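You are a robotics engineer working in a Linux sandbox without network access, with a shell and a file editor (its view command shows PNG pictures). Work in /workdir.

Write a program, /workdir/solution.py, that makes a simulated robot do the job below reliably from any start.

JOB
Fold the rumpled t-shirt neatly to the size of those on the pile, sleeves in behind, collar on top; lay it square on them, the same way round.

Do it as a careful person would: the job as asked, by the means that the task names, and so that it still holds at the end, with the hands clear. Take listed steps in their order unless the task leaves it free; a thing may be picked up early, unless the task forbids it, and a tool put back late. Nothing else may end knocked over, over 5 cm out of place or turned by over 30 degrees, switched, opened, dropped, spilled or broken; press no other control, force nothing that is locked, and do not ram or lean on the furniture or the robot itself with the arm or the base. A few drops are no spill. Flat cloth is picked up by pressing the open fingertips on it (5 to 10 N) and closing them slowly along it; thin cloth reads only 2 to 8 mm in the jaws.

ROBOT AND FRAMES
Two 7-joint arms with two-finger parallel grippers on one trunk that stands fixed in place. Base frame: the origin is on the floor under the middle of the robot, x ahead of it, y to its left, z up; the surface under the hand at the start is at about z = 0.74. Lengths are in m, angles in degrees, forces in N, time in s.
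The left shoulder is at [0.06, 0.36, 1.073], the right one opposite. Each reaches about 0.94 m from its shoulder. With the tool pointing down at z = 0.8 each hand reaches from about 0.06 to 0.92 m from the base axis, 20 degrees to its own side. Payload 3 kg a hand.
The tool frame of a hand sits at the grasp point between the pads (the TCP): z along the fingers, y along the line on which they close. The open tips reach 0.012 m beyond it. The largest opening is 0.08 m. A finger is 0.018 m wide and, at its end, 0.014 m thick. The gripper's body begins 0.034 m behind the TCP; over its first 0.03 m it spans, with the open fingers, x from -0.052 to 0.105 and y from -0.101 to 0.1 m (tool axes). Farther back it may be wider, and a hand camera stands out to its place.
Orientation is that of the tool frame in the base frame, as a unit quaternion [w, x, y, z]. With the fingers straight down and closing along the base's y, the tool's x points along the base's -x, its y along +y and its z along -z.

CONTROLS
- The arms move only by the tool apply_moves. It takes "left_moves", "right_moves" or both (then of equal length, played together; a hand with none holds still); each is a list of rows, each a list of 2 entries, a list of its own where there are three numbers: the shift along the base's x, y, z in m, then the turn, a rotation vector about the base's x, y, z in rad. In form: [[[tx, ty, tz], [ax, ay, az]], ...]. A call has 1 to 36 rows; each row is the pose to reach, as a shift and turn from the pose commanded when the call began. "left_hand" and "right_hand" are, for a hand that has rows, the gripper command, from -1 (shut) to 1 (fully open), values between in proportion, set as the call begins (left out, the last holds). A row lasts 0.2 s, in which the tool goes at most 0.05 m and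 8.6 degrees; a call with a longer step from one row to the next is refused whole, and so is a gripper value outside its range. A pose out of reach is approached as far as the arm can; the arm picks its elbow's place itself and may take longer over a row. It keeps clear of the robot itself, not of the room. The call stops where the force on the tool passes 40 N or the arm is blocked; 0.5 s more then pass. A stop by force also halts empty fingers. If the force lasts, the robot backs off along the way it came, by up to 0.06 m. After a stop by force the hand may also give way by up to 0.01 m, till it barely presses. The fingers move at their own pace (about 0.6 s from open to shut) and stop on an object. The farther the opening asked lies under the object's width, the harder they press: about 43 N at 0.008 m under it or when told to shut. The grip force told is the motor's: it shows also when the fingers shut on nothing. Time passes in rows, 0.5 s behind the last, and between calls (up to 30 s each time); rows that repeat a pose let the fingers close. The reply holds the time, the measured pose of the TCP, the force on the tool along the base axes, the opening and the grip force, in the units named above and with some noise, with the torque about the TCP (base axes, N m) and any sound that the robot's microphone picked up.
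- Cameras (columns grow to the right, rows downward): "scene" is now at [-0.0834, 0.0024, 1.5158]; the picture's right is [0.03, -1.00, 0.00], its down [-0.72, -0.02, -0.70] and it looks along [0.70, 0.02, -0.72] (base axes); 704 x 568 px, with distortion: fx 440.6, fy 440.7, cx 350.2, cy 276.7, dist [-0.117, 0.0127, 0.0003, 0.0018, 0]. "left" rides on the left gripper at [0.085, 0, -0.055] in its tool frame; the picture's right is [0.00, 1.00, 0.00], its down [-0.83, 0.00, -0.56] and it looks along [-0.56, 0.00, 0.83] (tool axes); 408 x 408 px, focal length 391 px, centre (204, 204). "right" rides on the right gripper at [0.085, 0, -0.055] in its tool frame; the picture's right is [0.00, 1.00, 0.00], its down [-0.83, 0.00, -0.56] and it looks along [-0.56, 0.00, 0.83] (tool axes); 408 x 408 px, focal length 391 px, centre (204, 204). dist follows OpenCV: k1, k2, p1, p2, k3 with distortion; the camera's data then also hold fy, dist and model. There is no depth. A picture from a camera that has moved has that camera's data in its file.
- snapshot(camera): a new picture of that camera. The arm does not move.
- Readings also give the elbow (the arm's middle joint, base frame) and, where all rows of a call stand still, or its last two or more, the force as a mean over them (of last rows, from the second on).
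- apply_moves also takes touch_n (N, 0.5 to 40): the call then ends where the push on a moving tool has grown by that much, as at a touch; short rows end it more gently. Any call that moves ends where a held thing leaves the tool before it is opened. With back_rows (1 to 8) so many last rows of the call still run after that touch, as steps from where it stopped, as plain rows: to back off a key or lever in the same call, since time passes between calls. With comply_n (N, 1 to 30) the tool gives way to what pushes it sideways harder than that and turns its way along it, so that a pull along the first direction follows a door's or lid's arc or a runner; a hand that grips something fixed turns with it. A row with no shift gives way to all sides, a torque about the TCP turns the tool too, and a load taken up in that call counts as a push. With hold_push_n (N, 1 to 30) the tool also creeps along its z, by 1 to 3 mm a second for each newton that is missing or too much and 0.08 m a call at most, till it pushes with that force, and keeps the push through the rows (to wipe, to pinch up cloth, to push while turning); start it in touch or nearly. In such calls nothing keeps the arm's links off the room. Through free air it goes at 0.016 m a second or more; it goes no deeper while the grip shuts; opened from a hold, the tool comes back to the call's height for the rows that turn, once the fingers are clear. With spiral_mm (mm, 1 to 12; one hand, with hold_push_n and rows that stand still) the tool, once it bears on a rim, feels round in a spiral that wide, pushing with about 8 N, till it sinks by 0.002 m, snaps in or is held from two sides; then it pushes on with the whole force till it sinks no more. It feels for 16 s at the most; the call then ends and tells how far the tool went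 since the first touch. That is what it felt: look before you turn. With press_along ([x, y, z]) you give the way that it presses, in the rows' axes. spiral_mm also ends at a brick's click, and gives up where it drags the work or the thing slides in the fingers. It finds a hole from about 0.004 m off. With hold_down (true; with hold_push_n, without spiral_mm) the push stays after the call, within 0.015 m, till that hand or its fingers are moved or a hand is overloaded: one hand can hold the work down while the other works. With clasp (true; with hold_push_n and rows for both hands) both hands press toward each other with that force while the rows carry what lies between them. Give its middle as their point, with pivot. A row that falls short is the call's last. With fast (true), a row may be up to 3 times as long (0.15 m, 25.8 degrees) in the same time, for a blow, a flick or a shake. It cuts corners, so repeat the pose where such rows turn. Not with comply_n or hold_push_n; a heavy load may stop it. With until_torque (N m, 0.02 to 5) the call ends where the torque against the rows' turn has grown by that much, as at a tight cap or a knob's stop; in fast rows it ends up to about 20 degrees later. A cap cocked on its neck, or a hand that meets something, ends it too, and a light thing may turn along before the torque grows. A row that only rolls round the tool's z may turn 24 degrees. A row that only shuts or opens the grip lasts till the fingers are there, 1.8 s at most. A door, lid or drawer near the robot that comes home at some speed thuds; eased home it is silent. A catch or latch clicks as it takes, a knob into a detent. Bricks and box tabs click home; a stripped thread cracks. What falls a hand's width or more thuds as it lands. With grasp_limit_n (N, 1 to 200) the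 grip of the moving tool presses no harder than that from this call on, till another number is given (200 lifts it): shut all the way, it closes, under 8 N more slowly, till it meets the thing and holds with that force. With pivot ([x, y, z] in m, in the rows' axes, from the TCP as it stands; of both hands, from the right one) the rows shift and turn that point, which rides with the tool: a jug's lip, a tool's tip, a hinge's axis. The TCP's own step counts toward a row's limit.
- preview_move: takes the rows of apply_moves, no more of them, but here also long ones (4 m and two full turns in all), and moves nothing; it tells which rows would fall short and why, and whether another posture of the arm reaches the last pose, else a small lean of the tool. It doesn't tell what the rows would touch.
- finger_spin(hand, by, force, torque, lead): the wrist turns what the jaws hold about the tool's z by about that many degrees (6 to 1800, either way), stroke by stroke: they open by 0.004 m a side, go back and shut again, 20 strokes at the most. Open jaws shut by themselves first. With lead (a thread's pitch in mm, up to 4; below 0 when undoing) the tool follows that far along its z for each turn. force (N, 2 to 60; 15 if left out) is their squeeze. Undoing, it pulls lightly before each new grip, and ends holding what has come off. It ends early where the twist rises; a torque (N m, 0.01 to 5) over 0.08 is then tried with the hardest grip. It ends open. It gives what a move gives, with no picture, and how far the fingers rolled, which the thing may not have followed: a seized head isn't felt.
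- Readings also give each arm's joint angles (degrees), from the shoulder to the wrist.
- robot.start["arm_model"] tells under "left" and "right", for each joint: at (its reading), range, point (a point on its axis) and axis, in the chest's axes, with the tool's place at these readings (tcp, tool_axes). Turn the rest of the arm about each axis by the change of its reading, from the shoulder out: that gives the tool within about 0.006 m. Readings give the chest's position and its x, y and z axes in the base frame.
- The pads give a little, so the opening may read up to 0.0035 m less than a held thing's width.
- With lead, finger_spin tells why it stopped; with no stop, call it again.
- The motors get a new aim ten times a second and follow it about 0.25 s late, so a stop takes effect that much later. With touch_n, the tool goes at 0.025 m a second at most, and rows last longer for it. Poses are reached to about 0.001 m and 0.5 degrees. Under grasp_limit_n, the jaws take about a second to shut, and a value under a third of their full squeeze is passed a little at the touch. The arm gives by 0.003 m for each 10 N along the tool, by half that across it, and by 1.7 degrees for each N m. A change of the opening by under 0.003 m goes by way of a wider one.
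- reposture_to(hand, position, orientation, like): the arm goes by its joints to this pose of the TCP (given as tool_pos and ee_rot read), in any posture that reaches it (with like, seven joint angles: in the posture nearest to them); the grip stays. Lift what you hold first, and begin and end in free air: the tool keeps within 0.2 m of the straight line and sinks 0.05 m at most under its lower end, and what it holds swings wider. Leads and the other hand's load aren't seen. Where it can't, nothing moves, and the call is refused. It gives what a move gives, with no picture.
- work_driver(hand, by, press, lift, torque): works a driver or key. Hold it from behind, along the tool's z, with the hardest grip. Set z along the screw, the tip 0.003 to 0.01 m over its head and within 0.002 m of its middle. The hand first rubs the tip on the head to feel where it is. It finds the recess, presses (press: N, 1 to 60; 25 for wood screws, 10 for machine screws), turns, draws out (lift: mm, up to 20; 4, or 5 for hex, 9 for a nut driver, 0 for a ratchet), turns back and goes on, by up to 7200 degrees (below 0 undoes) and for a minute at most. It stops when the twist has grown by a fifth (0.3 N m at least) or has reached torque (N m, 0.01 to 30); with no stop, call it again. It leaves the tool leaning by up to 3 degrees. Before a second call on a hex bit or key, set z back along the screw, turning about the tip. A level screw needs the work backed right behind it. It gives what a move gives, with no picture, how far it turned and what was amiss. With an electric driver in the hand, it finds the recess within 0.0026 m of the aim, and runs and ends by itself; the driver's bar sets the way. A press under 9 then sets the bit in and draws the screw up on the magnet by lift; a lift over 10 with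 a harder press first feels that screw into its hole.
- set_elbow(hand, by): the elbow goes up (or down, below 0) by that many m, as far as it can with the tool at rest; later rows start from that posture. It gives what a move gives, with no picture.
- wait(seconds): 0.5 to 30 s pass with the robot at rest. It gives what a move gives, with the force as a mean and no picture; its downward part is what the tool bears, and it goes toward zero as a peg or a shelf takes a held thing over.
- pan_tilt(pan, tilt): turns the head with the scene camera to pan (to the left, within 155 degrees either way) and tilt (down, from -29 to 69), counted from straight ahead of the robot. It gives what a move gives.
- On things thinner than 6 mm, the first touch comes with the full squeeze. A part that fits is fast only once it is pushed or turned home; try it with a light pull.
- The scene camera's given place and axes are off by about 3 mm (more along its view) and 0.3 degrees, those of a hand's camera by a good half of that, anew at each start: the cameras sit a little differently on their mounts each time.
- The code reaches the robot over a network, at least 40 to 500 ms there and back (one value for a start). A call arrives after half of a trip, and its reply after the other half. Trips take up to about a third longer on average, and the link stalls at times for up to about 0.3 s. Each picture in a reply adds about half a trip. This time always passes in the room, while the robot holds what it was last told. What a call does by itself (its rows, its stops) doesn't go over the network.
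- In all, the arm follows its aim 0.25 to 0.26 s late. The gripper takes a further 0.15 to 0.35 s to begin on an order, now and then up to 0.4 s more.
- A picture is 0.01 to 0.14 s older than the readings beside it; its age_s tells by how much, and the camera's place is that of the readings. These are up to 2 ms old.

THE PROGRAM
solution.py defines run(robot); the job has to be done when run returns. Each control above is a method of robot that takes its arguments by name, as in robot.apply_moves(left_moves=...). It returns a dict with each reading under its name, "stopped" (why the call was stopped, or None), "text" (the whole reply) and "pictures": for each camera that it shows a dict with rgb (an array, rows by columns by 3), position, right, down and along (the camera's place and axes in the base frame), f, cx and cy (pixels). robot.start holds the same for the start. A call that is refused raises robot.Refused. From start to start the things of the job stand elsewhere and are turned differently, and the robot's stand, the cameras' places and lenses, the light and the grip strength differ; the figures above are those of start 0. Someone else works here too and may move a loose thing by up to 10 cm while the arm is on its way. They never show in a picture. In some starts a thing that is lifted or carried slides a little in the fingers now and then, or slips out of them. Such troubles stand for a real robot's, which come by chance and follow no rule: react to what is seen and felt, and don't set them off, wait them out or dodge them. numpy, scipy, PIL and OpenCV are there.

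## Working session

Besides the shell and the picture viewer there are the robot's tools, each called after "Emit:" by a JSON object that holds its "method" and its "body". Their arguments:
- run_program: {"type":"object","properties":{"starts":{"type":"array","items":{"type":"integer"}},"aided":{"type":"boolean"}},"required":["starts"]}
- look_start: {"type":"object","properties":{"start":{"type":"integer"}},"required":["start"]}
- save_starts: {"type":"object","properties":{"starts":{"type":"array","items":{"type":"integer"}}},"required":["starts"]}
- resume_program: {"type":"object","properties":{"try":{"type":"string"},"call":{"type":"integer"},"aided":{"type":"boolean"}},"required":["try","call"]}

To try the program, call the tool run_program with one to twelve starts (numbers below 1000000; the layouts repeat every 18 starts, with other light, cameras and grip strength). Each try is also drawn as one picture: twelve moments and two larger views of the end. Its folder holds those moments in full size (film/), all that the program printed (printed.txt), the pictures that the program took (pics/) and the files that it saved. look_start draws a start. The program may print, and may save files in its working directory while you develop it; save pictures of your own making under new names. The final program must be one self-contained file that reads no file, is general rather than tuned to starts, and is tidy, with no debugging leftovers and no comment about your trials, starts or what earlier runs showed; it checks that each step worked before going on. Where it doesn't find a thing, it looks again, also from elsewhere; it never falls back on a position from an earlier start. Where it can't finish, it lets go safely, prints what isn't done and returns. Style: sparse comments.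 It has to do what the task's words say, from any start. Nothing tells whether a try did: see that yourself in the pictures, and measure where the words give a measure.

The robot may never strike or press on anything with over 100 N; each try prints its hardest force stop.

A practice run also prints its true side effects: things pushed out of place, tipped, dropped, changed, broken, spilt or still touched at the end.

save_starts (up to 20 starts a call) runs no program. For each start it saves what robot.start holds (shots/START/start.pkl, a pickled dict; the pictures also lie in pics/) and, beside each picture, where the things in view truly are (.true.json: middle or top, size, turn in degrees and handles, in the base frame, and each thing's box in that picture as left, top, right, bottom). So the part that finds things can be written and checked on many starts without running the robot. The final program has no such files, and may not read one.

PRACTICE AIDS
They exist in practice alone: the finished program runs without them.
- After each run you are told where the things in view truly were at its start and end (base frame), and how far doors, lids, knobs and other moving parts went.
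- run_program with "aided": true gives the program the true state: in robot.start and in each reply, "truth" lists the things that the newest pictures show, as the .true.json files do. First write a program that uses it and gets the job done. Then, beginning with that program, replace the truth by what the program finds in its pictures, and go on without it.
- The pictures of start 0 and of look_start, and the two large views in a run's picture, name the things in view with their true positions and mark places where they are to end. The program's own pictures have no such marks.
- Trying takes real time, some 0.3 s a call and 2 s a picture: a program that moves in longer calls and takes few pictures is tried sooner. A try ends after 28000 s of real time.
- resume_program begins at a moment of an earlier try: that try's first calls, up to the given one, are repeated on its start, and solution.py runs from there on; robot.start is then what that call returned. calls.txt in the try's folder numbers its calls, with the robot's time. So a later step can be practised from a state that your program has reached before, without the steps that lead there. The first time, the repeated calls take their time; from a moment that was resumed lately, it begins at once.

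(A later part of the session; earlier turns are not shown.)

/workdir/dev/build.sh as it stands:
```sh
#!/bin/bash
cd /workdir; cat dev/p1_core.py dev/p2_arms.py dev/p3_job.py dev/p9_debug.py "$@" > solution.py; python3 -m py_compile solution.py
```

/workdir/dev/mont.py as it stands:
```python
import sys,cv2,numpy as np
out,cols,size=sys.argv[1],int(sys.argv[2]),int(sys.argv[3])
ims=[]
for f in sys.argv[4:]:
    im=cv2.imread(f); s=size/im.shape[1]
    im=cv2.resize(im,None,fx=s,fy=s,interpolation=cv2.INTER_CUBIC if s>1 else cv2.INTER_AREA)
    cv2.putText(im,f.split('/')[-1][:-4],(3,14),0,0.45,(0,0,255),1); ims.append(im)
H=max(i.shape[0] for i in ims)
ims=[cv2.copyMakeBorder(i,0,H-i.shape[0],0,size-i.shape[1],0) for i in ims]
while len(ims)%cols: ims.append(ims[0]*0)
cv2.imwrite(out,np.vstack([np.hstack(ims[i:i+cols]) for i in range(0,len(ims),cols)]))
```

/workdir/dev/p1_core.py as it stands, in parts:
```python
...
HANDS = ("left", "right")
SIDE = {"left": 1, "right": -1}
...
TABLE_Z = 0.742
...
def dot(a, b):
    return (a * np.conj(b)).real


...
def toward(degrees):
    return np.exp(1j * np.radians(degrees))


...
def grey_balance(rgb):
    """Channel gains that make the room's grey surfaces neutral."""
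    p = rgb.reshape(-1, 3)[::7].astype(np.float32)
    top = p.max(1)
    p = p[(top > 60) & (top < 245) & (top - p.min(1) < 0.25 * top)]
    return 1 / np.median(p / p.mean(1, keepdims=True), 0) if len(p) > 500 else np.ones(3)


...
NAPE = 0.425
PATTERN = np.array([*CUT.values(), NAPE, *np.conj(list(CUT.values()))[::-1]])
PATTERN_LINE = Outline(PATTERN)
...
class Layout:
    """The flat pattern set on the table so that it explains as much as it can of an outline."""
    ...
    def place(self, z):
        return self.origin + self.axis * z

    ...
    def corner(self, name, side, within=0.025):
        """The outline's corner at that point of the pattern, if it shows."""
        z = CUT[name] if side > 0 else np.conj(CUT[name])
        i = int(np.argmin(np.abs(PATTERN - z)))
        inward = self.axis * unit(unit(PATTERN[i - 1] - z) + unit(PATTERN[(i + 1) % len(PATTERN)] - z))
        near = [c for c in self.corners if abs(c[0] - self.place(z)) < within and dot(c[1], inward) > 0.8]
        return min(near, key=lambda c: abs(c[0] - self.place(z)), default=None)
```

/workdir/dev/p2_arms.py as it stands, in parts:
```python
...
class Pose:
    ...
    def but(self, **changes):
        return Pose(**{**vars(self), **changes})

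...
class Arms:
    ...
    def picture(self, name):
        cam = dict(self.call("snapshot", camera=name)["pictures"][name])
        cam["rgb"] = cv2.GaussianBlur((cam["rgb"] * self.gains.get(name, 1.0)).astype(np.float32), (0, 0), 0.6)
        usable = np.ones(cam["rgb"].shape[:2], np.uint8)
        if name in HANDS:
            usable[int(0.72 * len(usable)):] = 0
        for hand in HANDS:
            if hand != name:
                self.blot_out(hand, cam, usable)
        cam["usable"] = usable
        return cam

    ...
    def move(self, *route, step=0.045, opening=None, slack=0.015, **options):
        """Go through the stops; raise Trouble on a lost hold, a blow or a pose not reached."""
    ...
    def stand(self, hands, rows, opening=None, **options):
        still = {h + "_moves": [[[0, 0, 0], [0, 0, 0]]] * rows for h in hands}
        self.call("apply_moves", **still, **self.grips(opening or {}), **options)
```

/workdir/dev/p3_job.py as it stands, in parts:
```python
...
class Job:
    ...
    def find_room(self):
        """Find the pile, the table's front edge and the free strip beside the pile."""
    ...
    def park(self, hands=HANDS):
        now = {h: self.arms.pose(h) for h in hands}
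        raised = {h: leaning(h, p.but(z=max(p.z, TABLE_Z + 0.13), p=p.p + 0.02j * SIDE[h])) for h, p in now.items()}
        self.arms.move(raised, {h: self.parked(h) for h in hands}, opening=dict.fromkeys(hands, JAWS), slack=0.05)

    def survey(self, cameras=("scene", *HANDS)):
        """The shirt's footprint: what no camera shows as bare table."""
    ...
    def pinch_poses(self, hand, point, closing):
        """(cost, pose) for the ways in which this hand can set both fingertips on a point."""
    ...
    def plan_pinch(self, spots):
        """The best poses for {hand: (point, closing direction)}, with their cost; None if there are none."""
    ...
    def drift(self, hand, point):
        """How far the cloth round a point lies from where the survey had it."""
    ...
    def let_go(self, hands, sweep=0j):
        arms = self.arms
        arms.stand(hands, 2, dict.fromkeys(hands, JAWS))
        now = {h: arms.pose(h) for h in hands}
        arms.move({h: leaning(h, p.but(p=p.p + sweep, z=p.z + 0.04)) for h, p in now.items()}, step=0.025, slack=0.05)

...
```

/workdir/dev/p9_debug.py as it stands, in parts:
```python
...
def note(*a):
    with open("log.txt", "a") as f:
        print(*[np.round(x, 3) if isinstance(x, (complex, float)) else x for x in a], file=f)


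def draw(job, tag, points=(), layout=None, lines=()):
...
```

View /workdir/pics/a.png

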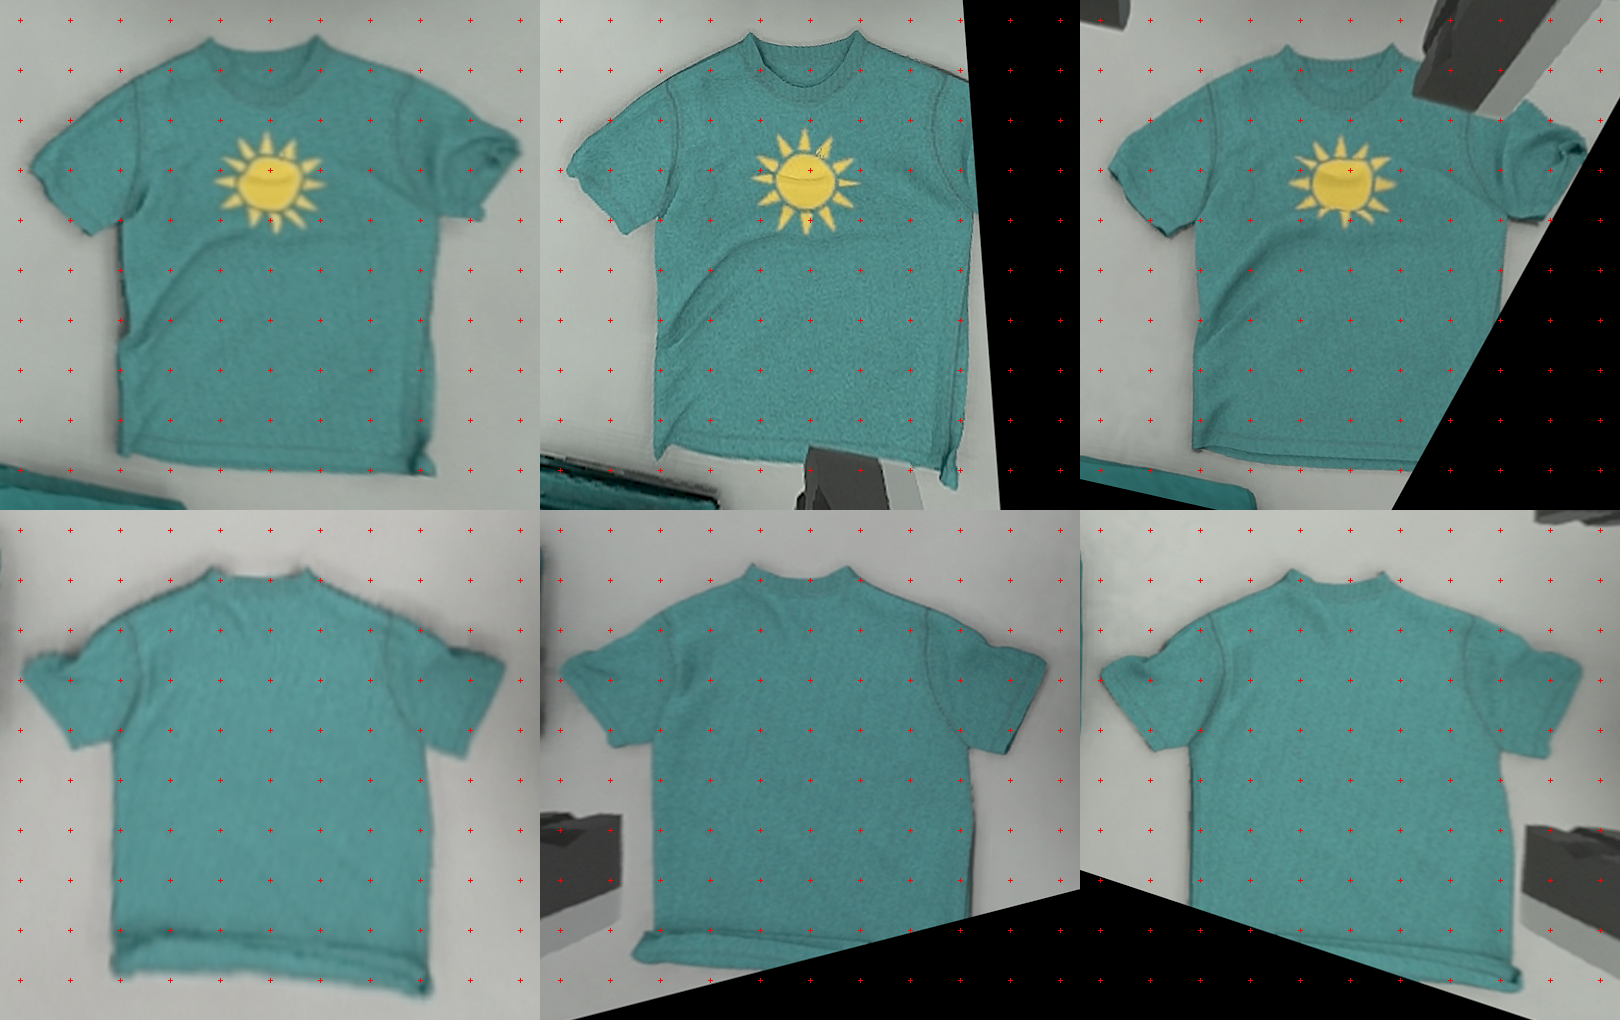

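```bash
cd /workdir; python3 - <<'E'
import re
p='dev/p1_core.py'; s=open(p).read()
a=s.index('CUT = {'); b=s.index('PATTERN = ')
s=s[:a]+'''CUT = {"hem": 0.157j, "armpit": 0.25 + 0.157j, "cuff": 0.237 + 0.19j, "sleeve": 0.31 + 0.241j,
       "shoulder": 0.385 + 0.14j, "yoke": 0.417 + 0.07j, "neck": 0.435 + 0.053j}
NAPE = 0.423
'''+s[b:]
open(p,'w').write(s)
p='dev/p2_arms.py'; s=open(p).read()
s=s.replace('''        cam["rgb"] = cv2.GaussianBlur((cam["rgb"] * self.gains.get(name, 1.0))''','''        gain = self.gains.setdefault(name, grey_balance(cam["rgb"]))
        cam["rgb"] = cv2.GaussianBlur((cam["rgb"] * gain)''')
open(p,'w').write(s)
E
cat > dev/x1.py <<'E'

def run(robot):
    job = Job(robot); arms = job.arms
    job.find_room()
    for inset, jaws in ((0.0, 0.046), (0.008, 0.03), (0.012, 0.046)):
        L = Layout(job.survey())
        draw(job, "survey", [c[0] for c in L.corners], L)
        side = 1 if L.place(0.1j).real < L.place(-0.1j).real else -1
        H = L.corner("hem", side, 0.04)[0]; Sv = L.corner("sleeve", side, 0.04)[0]
        inward = -1j * side * L.axis
        spots = {"right": (H + 0.016 * L.axis + inset * inward, inward), "left": (Sv + (inset + 0.008) * inward, inward)}
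        poses = job.plan_pinch(spots)[1]
        note(inset, jaws, {h: vars(p) for h, p in poses.items()})
        above = {h: p.but(z=TABLE_Z + 0.11) for h, p in poses.items()}
        arms.move(above, opening=dict.fromkeys(poses, jaws), slack=0.03)
        poses = {h: p.but(p=p.p + job.drift(h, p.p)) for h, p in poses.items()}
        arms.move({h: p.but(z=p.z + 0.04) for h, p in poses.items()}, {h: p.but(z=p.z + 0.013) for h, p in poses.items()}, step=0.035)
        arms.stand(poses, 5, hold_push_n=7)
        [arms.picture(h) for h in HANDS]
        arms.stand(poses, 5, dict.fromkeys(poses, 0), hold_push_n=7)
        [arms.picture(h) for h in HANDS]
        arms.shut.clear()
        arms.move({h: p.but(z=p.z + 0.05, p=p.p + 0.015 * inward) for h, p in poses.items()}, step=0.025)
        [arms.picture(h) for h in HANDS]
        arms.move({h: p.but(z=p.z + 0.012, p=p.p - 0.005 * inward) for h, p in poses.items()}, step=0.025)
        job.let_go(HANDS)
        [arms.picture(h) for h in HANDS]
        job.park()
    L = Layout(job.survey())
    draw(job, "survey", [c[0] for c in L.corners], L)
E
dev/build.sh dev/x1.py; tail -3 runs/010_start6/calls.txt
```

```text
64 115.5 s snapshot
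65 115.9 s snapshot
66 116.3 s snapshot
```

Emit:
{"method": "resume_program", "body": {"try": "010_start6", "call": 66}}

```text
start 6: the program crashed; ended at 115 s after 1 calls; force stops 1, the hardest at 40 N; side effects: none; picture: runs/011_start6/film.png
truly, at the start (base frame, m): teal t-shirt middle [0.531, -0.027, 0.762]; folded teal t-shirt middle [0.465, -0.33, 0.771], turned -89.0 degrees; folded teal t-shirt middle [0.475, -0.326, 0.75], turned -91.0 degrees; saddle clip middle [0.635, 0.405, 0.749], turned -90.0 degrees; switch block middle [0.575, 0.405, 0.749], turned -90.0 degrees; pusher propeller middle [0.785, 0.39, 0.746], turned -90.0 degrees; buggy motor middle [0.705, 0.432, 0.747], turned 180.0 degrees; capacitor block middle [0.48, -0.541, 0.766], turned -90.0 degrees; diode block middle [0.545, -0.541, 0.76], turned 90.0 degrees; power resistor block middle [0.415, -0.541, 0.762], turned -90.0 degrees; yellow lamp block middle [0.61, -0.541, 0.763], turned -90.0 degrees; power resistor block middle [0.675, -0.541, 0.762], turned -90.0 degrees; toggle block middle [0.48, -0.593, 0.765], turned 90.0 degrees; dimmer block middle [0.545, -0.593, 0.764], turned -90.0 degrees
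truly, at the end (base frame, m): teal t-shirt middle [0.525, -0.2, 0.762]; folded teal t-shirt middle [0.465, -0.33, 0.771], turned -89.0 degrees; folded teal t-shirt middle [0.475, -0.326, 0.75], turned -91.0 degrees; switch block middle [0.575, 0.405, 0.749], turned -90.0 degrees; saddle clip middle [0.635, 0.405, 0.749], turned -90.0 degrees; capacitor block middle [0.48, -0.541, 0.766], turned -90.0 degrees; power resistor block middle [0.415, -0.541, 0.762], turned -90.0 degrees; diode block middle [0.545, -0.541, 0.76], turned 90.0 degrees
Traceback (most recent call last):
  File "solution.py", line 704, in run
    job.find_room()
    ~~~~~~~~~~~~~^^
  File "solution.py", line 441, in find_room
    raise Trouble("the pile was not found")
<run_path>.Trouble: the pile was not found
```

```bash
cd /workdir; d=$(ls -d runs/* | tail -1); echo $d; cat > dev/lg.py <<'E'
import sys,re
for l in open(sys.argv[1]+'/log.txt'):
    l=re.sub(r' e=\[[^\]]*\]','',l.rstrip()); l=re.sub(r'the force on the tool ','',l); l=l.replace('  ',' ').replace(', ',',')
    if len(sys.argv)>2 and l.startswith('[') and not re.search('limit|short|blocked|left the|sound',l): continue
    if len(sys.argv)>2 and (l.startswith('drift') or l.startswith('draw') or 'previ' in l): continue
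    print(l[:230])
E
python3 dev/lg.py $d; ls $d/pics | grep png | tr '\n' ' '
```

```text
runs/011_start6
083_right.png 084_scene.png Traceback (most recent call last):
  File "/workdir/dev/lg.py", line 2, in <module>
    for l in open(sys.argv[1]+'/log.txt'):
             ~~~~^^^^^^^^^^^^^^^^^^^^^^^^
FileNotFoundError: [Errno 2] No such file or directory: 'runs/011_start6/log.txt'
```

View /workdir/runs/011_start6/film.png

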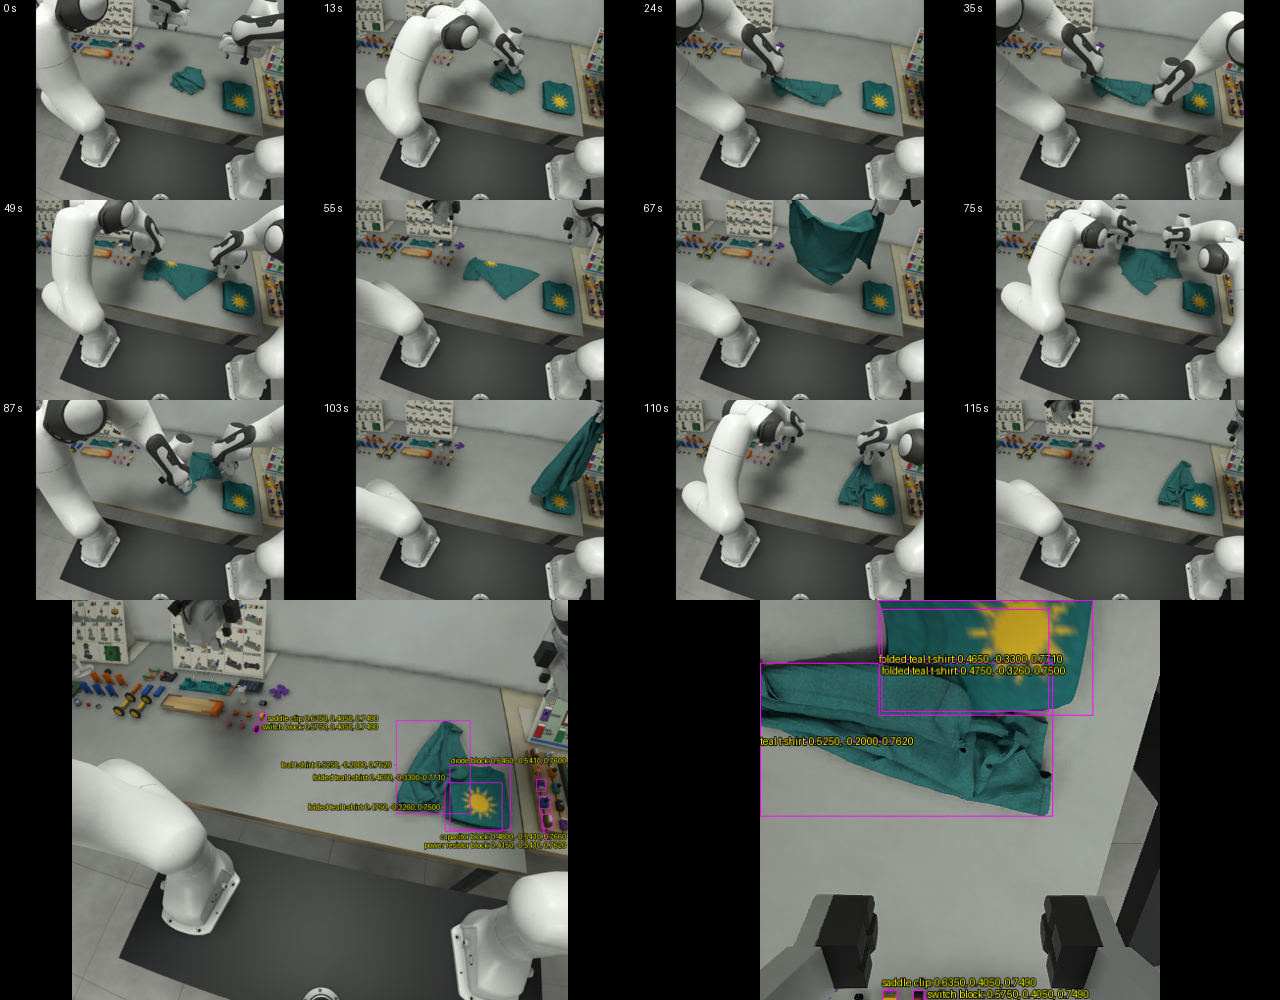

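```bash
cd /workdir; ls runs/011_start6 runs/011_start6/film; paste runs/010_start6/calls.txt runs/011_start6/calls.txt | head -70 | tr '\t' '|' | awk 'NR%4==0'; cat runs/011_start6/printed.txt | head
```

```text
runs/011_start6:
calls.txt
film
film.png
pics
printed.txt
solution.py

runs/011_start6/film:
00_0s.png
01_13s.png
02_24s.png
03_35s.png
04_49s.png
05_55s.png
06_67s.png
07_75s.png
08_87s.png
09_103s.png
10_110s.png
11_115s.png
4 4.4 s snapshot|4 4.4 s snapshot
8 9.8 s snapshot|8 9.7 s snapshot
12 23.6 s apply_moves|12 23.5 s apply_moves
16 28.3 s apply_moves|16 28.2 s apply_moves
20 33.1 s apply_moves|20 33.1 s apply_moves
24 43.4 s snapshot|24 42.7 s snapshot
28 54.0 s apply_moves|28 53.0 s apply_moves
32 55.6 s preview_move|32 54.6 s preview_move
36 60.0 s apply_moves|36 59.0 s apply_moves
40 71.0 s apply_moves|40 70.2 s apply_moves
44 79.2 s apply_moves|44 78.0 s apply_moves
48 83.9 s snapshot|48 82.6 s snapshot
52 88.4 s snapshot|52 87.1 s snapshot
56 96.6 s apply_moves|56 92.8 s apply_moves
60 109.0 s apply_moves|60 108.2 s apply_moves
64 115.5 s snapshot|64 114.4 s snapshot
Traceback (most recent call last):
  File "solution.py", line 704, in run
    job.find_room()
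    ~~~~~~~~~~~~~^^
  File "solution.py", line 441, in find_room
    raise Trouble("the pile was not found")
```

```bash
cd /workdir; python3 dev/lg.py runs/010_start12 | sed -n 47,56p; echo; python3 dev/lg.py runs/010_start17 | tail -14; echo;  python3 dev/lg.py runs/010_start5 | tail -9; echo; python3 dev/lg.py runs/010_start1 | sed -n 54,66p; python3 dev/mont.py pics/a.png 4 480 runs/010_start5/film/{06,08,10,11}*.png runs/010_start17/film/{08,09,10,11}*.png runs/010_start0/film/{04,05,06,07}*.png
```

```text
[48] previ t=None real=0  l:[0.574,0.301,1.14] w=46.5 F=[0.7,-0.4,-1.7] r:[0.574,-0.218,1.138] w=46.2 F=[0.2,0.5,0.6]
pair [('hem',1),('hem',-1)]
[49] apply t=88.8 real=2  l:[0.884,0.187,0.853] w=46.5 F=[-0.1,-0.6,0.1] r:[0.871,-0.099,0.854] w=46.2 F=[-1.6,0.0,0.2]
drift left (-0.008+0.002j) 0.028 0.093
drift right (-0.004+0j) 0.029 0.061
[52] apply t=90.7 real=2  l:[0.88,0.191,0.766] w=46.5 F=[0.0,-0.4,0.2] r:[0.867,-0.095,0.768] w=46.2 F=[0.0,-0.1,-0.4]
[53] apply t=92.3 real=6  l:[0.885,0.193,0.755] w=46.3 F=[0.2,-1.1,1.6] r:[0.874,-0.092,0.759] w=46.2 F=[-1.7,-0.8,3.7]
[54] apply t=93.9 real=7  l:[0.886,0.193,0.755] w=46.3 F=[-3.3,-0.7,5.7] r:[0.874,-0.092,0.759] w=46.2 F=[-0.6,-0.9,5.6]
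[55] apply t=95.5 real=8 stopped in row 1 (left hand): passed its limit a l:[0.888,0.194,0.755] w=1.8 F=[-2.0,-0.1,4.1] r:[0.875,-0.091,0.76] w=3.9 F=[-0.8,0.3,1.6]
[56] apply t=102.2 real=36  l:[0.421,0.172,1.271] w=2.0 F=[-0.1,0.4,-0.8] r:[0.417,-0.093,1.27] w=4.0 F=[0.4,-0.4,0.1]

[9] apply t=14.8 real=5  l:[0.577,0.37,0.766] w=46.2 F=[0.6,0.0,0.1] r:[0.501,-0.449,1.142] w=46.0 F=[0.0,-0.5,-0.1]
[10] apply t=16.4 real=13  l:[0.578,0.37,0.762] w=46.2 F=[-0.5,-1.2,7.3] r:[0.501,-0.449,1.142] w=46.0 F=[0.4,1.7,-0.4]
[11] apply t=22.9 real=57  l:[0.577,0.37,0.762] w=4.5 F=[-1.5,0.4,8.4] r:[0.5,-0.449,1.142] w=46.0 F=[0.0,-0.5,1.2]
[12] apply t=30.2 real=69  l:[0.508,0.616,0.858] w=3.6 F=[0.8,-1.5,0.0] r:[0.501,-0.45,1.142] w=46.0 F=[0.6,-0.7,0.4]
[13] apply t=34.3 real=20  l:[0.508,0.615,0.858] w=3.6 F=[-0.9,0.2,-0.5] r:[0.58,0.089,1.137] w=46.0 F=[-0.1,-0.7,0.8]
draw 2 tip after call 15
[16] apply t=37.7 real=15  l:[0.508,0.615,0.858] w=3.6 F=[-0.8,-0.6,0.3] r:[0.574,0.254,0.855] w=46.0 F=[0.5,0.6,0.0]
drift right -0.006j 0.016 0.051
[18] apply t=40.1 real=11  l:[0.508,0.615,0.858] w=3.6 F=[0.5,-0.5,0.3] r:[0.578,0.249,0.765] w=46.0 F=[-0.5,0.2,0.0]
[19] apply t=41.8 real=9  l:[0.508,0.615,0.858] w=3.6 F=[0.2,-0.2,-0.4] r:[0.578,0.253,0.754] w=46.0 F=[-0.8,-2.5,5.4]
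[20] apply t=43.5 real=11 stopped in row 1 (right hand): passed its limit  l:[0.508,0.615,0.858] w=3.6 F=[0.9,-0.7,0.0] r:[0.579,0.254,0.754] w=4.6 F=[-2.6,-0.8,1.0]
[21] apply t=47.3 real=36  l:[0.421,0.528,1.274] w=3.6 F=[0.1,0.2,-0.5] r:[0.421,0.18,1.271] w=4.3 F=[0.3,0.5,0.3]
[22] apply t=50.0 real=23 stopped in row 7 (left hand): changed by as much l:[0.42,0.569,1.272] w=0.1 F=[-0.3,0.9,1.3] r:[0.42,0.138,1.272] w=4.3 F=[0.6,0.0,-1.1]
TROUBLE the cloth slipped out of a hand

draw 2 tip after call 16
[17] apply t=35.8 real=12  l:[0.598,0.363,0.862] w=3.0 F=[-0.6,1.0,-0.4] r:[0.61,0.006,0.852] w=46.1 F=[-1.1,0.7,0.1]
drift right (0.002-0.004j) 0.01 0.048
[19] apply t=37.5 real=7  l:[0.598,0.363,0.862] w=3.0 F=[0.2,-0.7,0.1] r:[0.616,0.0,0.768] w=46.1 F=[-0.1,-0.2,1.0]
[20] apply t=39.2 real=9  l:[0.598,0.363,0.862] w=3.0 F=[0.1,0.2,-0.7] r:[0.616,0.0,0.755] w=46.1 F=[-0.4,-0.7,3.1]
[21] apply t=42.3 real=19  l:[0.598,0.363,0.862] w=3.0 F=[0.5,0.7,0.2] r:[0.616,0.001,0.755] w=3.8 F=[0.9,1.1,7.2]
[22] apply t=46.3 real=26  l:[0.48,0.273,1.273] w=3.6 F=[-0.8,-0.1,-0.7] r:[0.477,-0.069,1.268] w=3.8 F=[0.8,-0.3,0.4]
[23] apply t=49.3 real=21 stopped in row 8 (left hand): the held thing left the tool; the comman l:[0.478,0.324,1.272] w=0.0 F=[-0.2,0.9,0.5] r:[0.48,-0.121,1.27] w=3.8 F=[0.0,0.0,-0.7]
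TROUBLE the cloth slipped out of a hand

[57] apply t=142.8 real=1  l:[0.527,0.303,1.14] w=46.5 F=[-0.4,-0.3,0.9] r:[0.499,-0.451,1.141] w=45.7 F=[-0.6,-0.6,0.6]
[58] apply t=147.6 real=2  l:[0.699,-0.215,0.852] w=46.5 F=[-0.2,0.7,-0.1] r:[0.5,-0.45,1.141] w=45.7 F=[-0.3,0.3,0.1]
drift left 0j 0.017 0.017
[60] apply t=150.2 real=3  l:[0.696,-0.215,0.767] w=46.5 F=[0.2,1.3,0.2] r:[0.499,-0.45,1.141] w=45.7 F=[0.3,-0.4,-0.4]
[61] apply t=152.4 real=6 stopped in row 5 (left hand): passed its limit a l:[0.703,-0.218,0.755] w=46.5 F=[0.9,0.4,0.6] r:[0.499,-0.45,1.141] w=45.7 F=[0.0,-0.2,-0.5]
[62] apply t=154.4 real=7  l:[0.704,-0.22,0.755] w=46.0 F=[-3.9,1.8,6.8] r:[0.499,-0.45,1.141] w=45.7 F=[0.5,-0.2,-0.3]
[63] apply t=156.0 real=4 stopped in row 1 (left hand): passed its limit a l:[0.704,-0.22,0.755] w=19.6 F=[-0.3,1.8,2.3] r:[0.499,-0.45,1.141] w=45.7 F=[0.2,-0.5,-0.4]
[64] apply t=163.6 real=36  l:[0.458,0.154,0.964] w=3.1 F=[0.2,-0.7,0.1] r:[0.499,-0.451,1.141] w=45.7 F=[0.4,-0.3,0.1]
[65] apply t=166.2 real=13  l:[0.458,0.3,0.861] w=3.1 F=[1.1,-0.2,-0.2] r:[0.499,-0.45,1.141] w=45.7 F=[-0.4,1.1,0.6]
[66] apply t=169.1 real=13  l:[0.458,0.3,0.862] w=3.1 F=[-0.4,0.7,-0.7] r:[0.528,-0.218,1.14] w=45.7 F=[-0.1,-0.5,-0.1]
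draw 6 tip after call 68
[69] apply t=173.4 real=13  l:[0.458,0.3,0.861] w=3.1 F=[0.0,0.5,0.0] r:[0.42,-0.153,0.852] w=45.7 F=[0.4,0.5,1.2]
drift right (-0.002+0j) 0.009 0.018
```

View /workdir/pics/a.png

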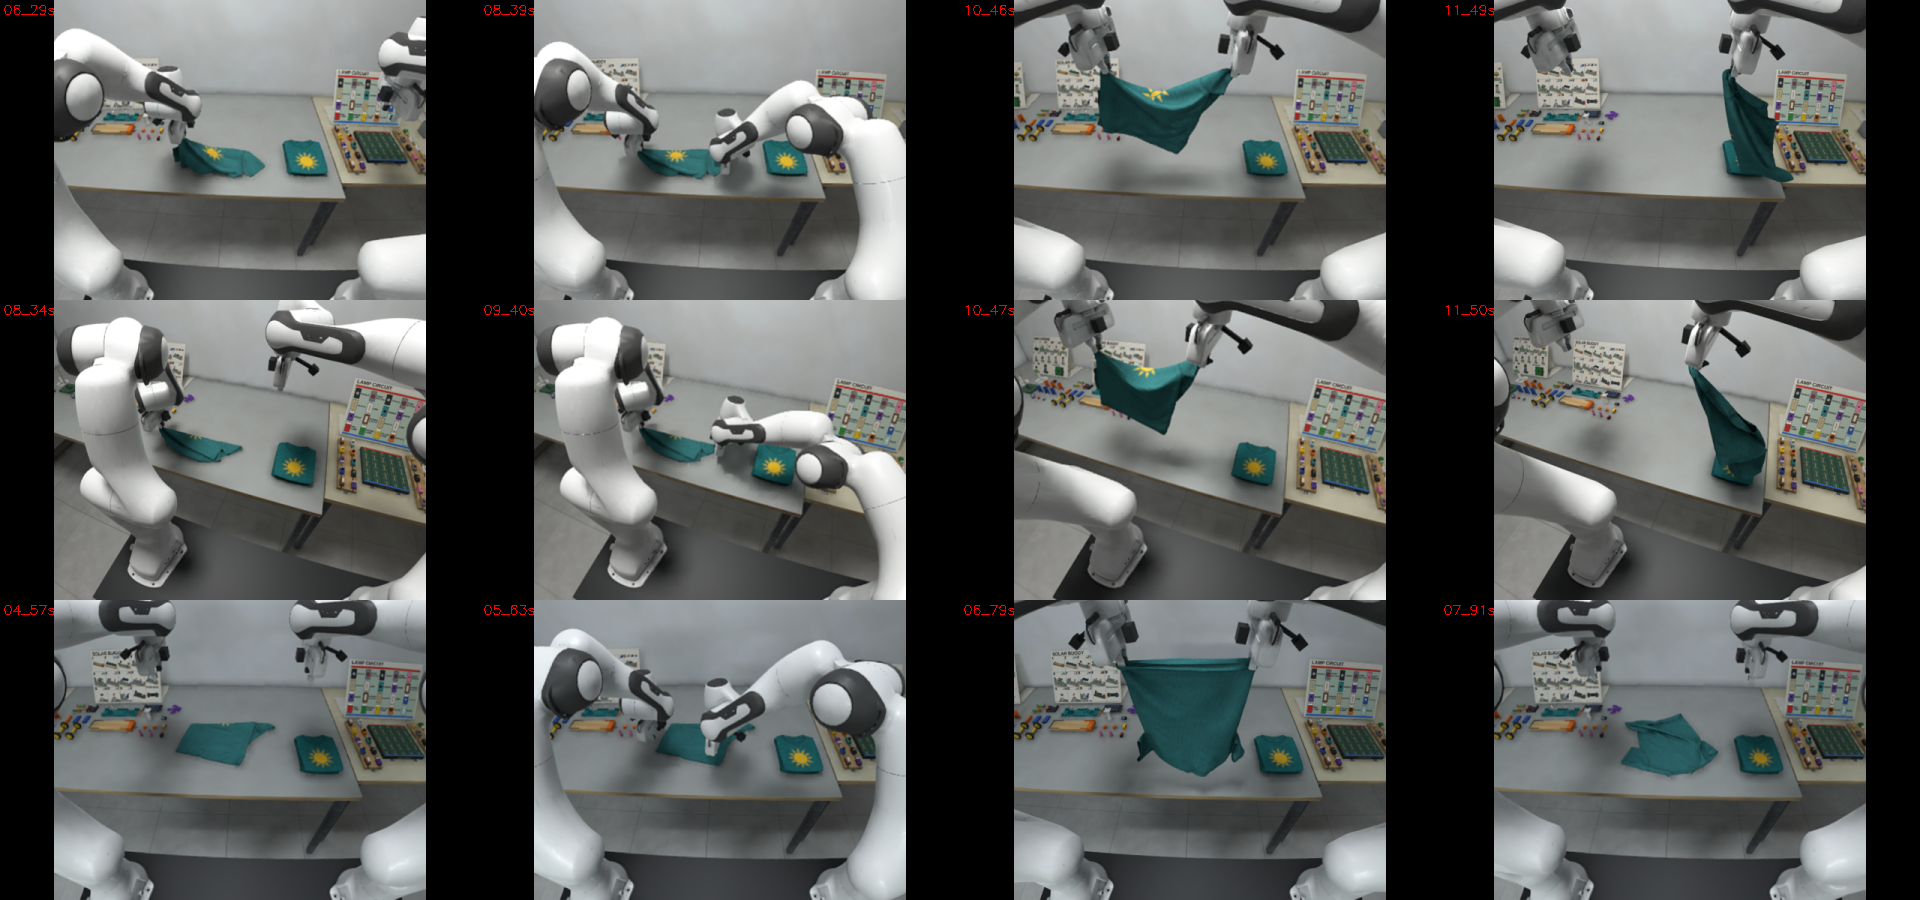

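```bash
cd /workdir; cat > dev/x1.py <<'E'

def run(robot):
    job = Job(robot); arms = job.arms
    job.find_room()
    for variants in (((0.0, 0.046), (0.005, 0.026)), ((0.013, 0.02), (0.02, 0.03)), ((-0.008, 0.046), (0.013, 0.046))):
        L = Layout(job.survey())
        draw(job, "survey", [c[0] for c in L.corners], L)
        cs = sorted([c for c in L.corners if c[2] > 55], key=lambda c: c[0].real)[:2]
        cs = sorted(cs, key=lambda c: -c[0].imag)
        spots, jaws, ins = {}, {}, {}
        for h, c, (inset, j) in zip(HANDS, cs, variants):
            inward = c[1] * toward(SIDE[h] * (90 - c[2] / 2))
            spots[h] = (c[0] + 0.016 * inward * (-1j * SIDE[h]) + inset * inward, inward); jaws[h] = j; ins[h] = inward
        poses = {h: min(job.pinch_poses(h, *spots[h]), key=lambda f: f[0] + 5 * abs(dot(toward(f[1].yaw), ins[h])))[1] for h in HANDS}
        note(variants, {h: vars(p) for h, p in poses.items()})
        above = {h: p.but(z=TABLE_Z + 0.11) for h, p in poses.items()}
        arms.move(above, opening=jaws, slack=0.03)
        poses = {h: p.but(p=p.p + job.drift(h, p.p)) for h, p in poses.items()}
        arms.move({h: p.but(z=p.z + 0.04) for h, p in poses.items()}, {h: p.but(z=p.z + 0.013) for h, p in poses.items()}, step=0.035)
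        arms.stand(poses, 7, hold_push_n=6)
        [arms.picture(h) for h in HANDS]
        arms.stand(poses, 5, dict.fromkeys(poses, 0), hold_push_n=6)
        [arms.picture(h) for h in HANDS]
        arms.shut.clear()
        arms.move({h: p.but(z=p.z + 0.06, p=p.p + 0.02 * ins[h]) for h, p in poses.items()}, step=0.025)
        [arms.picture(h) for h in HANDS]
        arms.move({h: p.but(z=p.z + 0.012, p=p.p - 0.015 * ins[h]) for h, p in poses.items()}, step=0.025)
        job.let_go(HANDS)
        [arms.picture(h) for h in HANDS]
        job.park()
    L = Layout(job.survey())
    draw(job, "survey", [c[0] for c in L.corners], L)
E
dev/build.sh dev/x1.py
```

```text
(no output)
```

Emit:
{"method": "resume_program", "body": {"try": "010_start12", "call": 30}}

```text
start 12: the program ran to its end; ended at 121 s after 70 calls; force stops 0; side effects: none; picture: runs/012_start12/film.png
truly, at the start (base frame, m): teal t-shirt middle [0.535, -0.031, 0.762]; folded teal t-shirt middle [0.565, -0.329, 0.771], turned -89.0 degrees; folded teal t-shirt middle [0.575, -0.325, 0.75], turned -91.0 degrees; capacitor block middle [0.58, -0.541, 0.766], turned -90.0 degrees; power resistor block middle [0.515, -0.541, 0.762], turned -90.0 degrees; diode block middle [0.645, -0.541, 0.76], turned 90.0 degrees; toggle block middle [0.58, -0.593, 0.765], turned 90.0 degrees; diode block middle [0.515, -0.593, 0.76], turned -90.0 degrees; yellow lamp block middle [0.71, -0.541, 0.763], turned -90.0 degrees; dimmer block middle [0.645, -0.593, 0.764], turned -90.0 degrees; switch block middle [0.675, 0.405, 0.749], turned -90.0 degrees; buzzer block middle [0.71, -0.593, 0.762], turned -90.0 degrees; power resistor block middle [0.775, -0.541, 0.762],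 turned -90.0 degrees; saddle clip middle [0.735, 0.405, 0.749], turned -90.0 degrees
truly, at the end (base frame, m): teal t-shirt middle [0.617, 0.09, 0.746]; folded teal t-shirt middle [0.565, -0.329, 0.771], turned -89.0 degrees; folded teal t-shirt middle [0.575, -0.325, 0.75], turned -91.0 degrees; switch block middle [0.675, 0.405, 0.749], turned -90.0 degrees; saddle clip middle [0.735, 0.405, 0.749], turned -90.0 degrees
```

```bash
cd /workdir; d=$(ls -d runs/* | tail -1); echo $d; python3 dev/lg.py $d | cut -c1-200; ls $d/pics | grep png | tr '\n' ' '
```

```text
runs/012_start12
room (0.575-0.336j) 0.344 -0.238 0.348 0.042
draw 1 survey after call 4
((0.0,0.046),(0.005,0.026)) {'left': {'p': (0.5818088517745801+0.28432133155986705j),'z': 0.754,'yaw': -105.44136266315513,'lean': -0j},'right': {'p': (0.49506674434297365+0.017346842350483074j),'z': 
[5] apply t=57.2 real=2  l:[0.581,0.283,0.855] w=46.4 F=[-1.0,0.2,-0.1] r:[0.495,0.016,0.854] w=25.9 F=[0.0,0.0,1.1]
drift left 0j 0.004 0.004
drift right (-0.002+0j) 0.012 0.015
[8] apply t=59.8 real=6  l:[0.581,0.284,0.767] w=46.4 F=[0.4,0.3,0.2] r:[0.495,0.017,0.767] w=25.9 F=[0.2,-0.4,0.7]
[9] apply t=61.8 real=11  l:[0.581,0.284,0.756] w=46.0 F=[-1.1,0.1,5.1] r:[0.495,0.017,0.755] w=26.0 F=[-0.5,-0.6,7.5]
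[12] apply t=64.7 real=16  l:[0.582,0.284,0.756] w=2.9 F=[0.9,-1.5,5.5] r:[0.495,0.017,0.755] w=2.5 F=[1.8,-1.1,6.4]
[15] apply t=66.3 real=8  l:[0.599,0.28,0.81] w=2.9 F=[0.1,-1.7,0.1] r:[0.508,0.006,0.812] w=2.5 F=[0.3,0.9,0.1]
[18] apply t=67.8 real=8  l:[0.567,0.287,0.766] w=2.9 F=[0.9,-0.3,0.3] r:[0.481,0.026,0.765] w=2.5 F=[-0.4,-0.1,0.0]
[19] apply t=69.3 real=6  l:[0.568,0.287,0.766] w=45.5 F=[-0.8,0.5,-0.7] r:[0.481,0.026,0.766] w=45.8 F=[0.1,-0.3,-0.1]
[20] apply t=70.3 real=1  l:[0.568,0.288,0.806] w=45.5 F=[0.4,0.1,0.0] r:[0.481,0.024,0.806] w=45.8 F=[0.4,0.8,0.7]
[23] apply t=73.4 real=2  l:[0.572,0.303,1.141] w=45.5 F=[-0.8,0.4,-1.0] r:[0.575,-0.216,1.138] w=45.8 F=[-0.1,0.2,0.4]
draw 2 survey after call 26
((0.013,0.02),(0.02,0.03)) {'left': {'p': (0.5677700225606646+0.288471378478628j),'z': 0.754,'yaw': -96.8849820146595,'lean': -0j},'right': {'p': (0.4904378451271487+0.017001870968046708j),'z': 0.754,
[27] apply t=77.1 real=2  l:[0.569,0.288,0.852] w=20.0 F=[0.4,-0.1,-0.6] r:[0.491,0.017,0.854] w=30.3 F=[0.7,0.1,0.7]
drift left 0j 0.006 0.006
drift right 0j 0.01 0.01
[30] apply t=79.0 real=2  l:[0.569,0.288,0.768] w=20.0 F=[-0.3,0.3,0.3] r:[0.489,0.017,0.767] w=30.3 F=[-0.1,0.3,-0.1]
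[31] apply t=81.0 real=10  l:[0.57,0.289,0.755] w=19.7 F=[-2.1,0.5,5.9] r:[0.49,0.016,0.755] w=30.3 F=[-1.0,-1.4,4.7]
[34] apply t=87.7 real=38  l:[0.57,0.288,0.755] w=2.1 F=[0.3,0.2,4.8] r:[0.49,0.016,0.755] w=3.9 F=[0.2,-0.2,5.7]
[37] apply t=89.1 real=9  l:[0.587,0.287,0.811] w=2.0 F=[-0.2,-0.4,1.1] r:[0.505,0.003,0.811] w=3.8 F=[0.8,-0.2,-0.9]
[40] apply t=90.6 real=8  l:[0.552,0.289,0.766] w=2.0 F=[-0.6,0.8,0.9] r:[0.479,0.028,0.766] w=3.8 F=[0.0,0.9,-0.4]
[41] apply t=92.2 real=8  l:[0.552,0.289,0.766] w=46.0 F=[-0.7,0.4,0.1] r:[0.479,0.028,0.765] w=46.4 F=[0.0,-0.2,0.4]
[42] apply t=93.9 real=3  l:[0.553,0.29,0.806] w=46.0 F=[-0.3,0.2,1.1] r:[0.478,0.027,0.806] w=46.4 F=[-0.5,-0.5,-0.1]
[45] apply t=97.0 real=1  l:[0.573,0.302,1.142] w=46.0 F=[0.4,0.3,-0.1] r:[0.575,-0.218,1.142] w=46.4 F=[0.5,0.0,-0.4]
draw 3 survey after call 48
((-0.008,0.046),(0.013,0.046)) {'left': {'p': (0.5369024024969847+0.2826279544163239j),'z': 0.754,'yaw': -94.12493209896377,'lean': -0j},'right': {'p': (0.48654474490951993+0.02571326357167291j),'z': 
[49] apply t=101.3 real=1  l:[0.538,0.282,0.853] w=46.0 F=[-0.7,-0.8,-0.4] r:[0.486,0.028,0.852] w=46.4 F=[-0.3,0.3,0.0]
drift left 0j 0.007 0.007
drift right (-0.002+0j) 0.016 0.023
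[52] apply t=103.3 real=3  l:[0.536,0.284,0.766] w=46.0 F=[-0.3,0.1,-0.8] r:[0.484,0.025,0.764] w=46.4 F=[0.6,0.0,0.0]
[53] apply t=105.3 real=11  l:[0.536,0.284,0.754] w=45.8 F=[-2.3,0.7,5.9] r:[0.484,0.025,0.754] w=46.3 F=[-0.9,-0.2,6.0]
[56] apply t=112.0 real=38  l:[0.537,0.284,0.754] w=3.5 F=[0.4,-0.2,5.7] r:[0.485,0.025,0.755] w=6.1 F=[0.6,-0.7,6.4]
[59] apply t=113.4 real=11  l:[0.556,0.281,0.81] w=3.5 F=[0.8,-0.2,-0.1] r:[0.501,0.014,0.812] w=3.5 F=[1.0,0.3,-0.7]
[62] apply t=114.9 real=9  l:[0.522,0.284,0.768] w=3.5 F=[0.0,-0.3,0.5] r:[0.471,0.034,0.767] w=3.5 F=[1.0,0.0,-0.5]
[63] apply t=116.3 real=8  l:[0.522,0.284,0.768] w=46.1 F=[-0.3,-0.2,0.1] r:[0.471,0.034,0.767] w=46.4 F=[-0.8,-0.2,0.7]
[64] apply t=117.3 real=2  l:[0.522,0.283,0.808] w=46.1 F=[0.7,0.5,0.2] r:[0.471,0.035,0.806] w=46.4 F=[0.4,0.1,-0.9]
[67] apply t=120.3 real=2  l:[0.575,0.303,1.138] w=46.1 F=[0.9,0.4,-0.5] r:[0.573,-0.217,1.139] w=46.4 F=[0.9,0.1,0.5]
draw 4 survey after call 70
038_right.png 039_scene.png 040_scene.png 041_left.png 042_right.png 044_left.png 045_right.png 049_left.png 050_right.png 052_left.png 053_right.png 056_left.png 057_right.png 062_left.png 063_right.png 065_scene.png 066_left.png 067_right.png 069_left.png 070_right.png 074_left.png 075_right.png 078_left.png 079_right.png 081_left.png 082_right.png 087_left.png 088_right.png 090_scene.png 091_left.png 092_right.png 094_left.png 095_right.png 099_left.png 100_right.png 103_left.png 104_right.png 106_left.png 107_right.png 111_left.png 112_right.png 115_scene.png 116_left.png 117_right.png 
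```

```bash
cd /workdir; cat > /tmp/m.py <<'E'
import cv2,numpy as np,sys
sys.path.insert(0,'dev'); import util
rows=[]
for base in ([44,49,52,56,62],[69,74,78,81,87],[94,99,103,106,111]):
    for k,h in enumerate(('left','right')):
        rows.append(np.hstack([util.gam(cv2.imread(f'runs/012_start12/pics/{n+k:03d}_{h}.png')[70:390,30:378],0.6) for n in base]))
cv2.imwrite('pics/a.png',np.vstack(rows))
E
python3 /tmp/m.py
```

```text
(no output)
```

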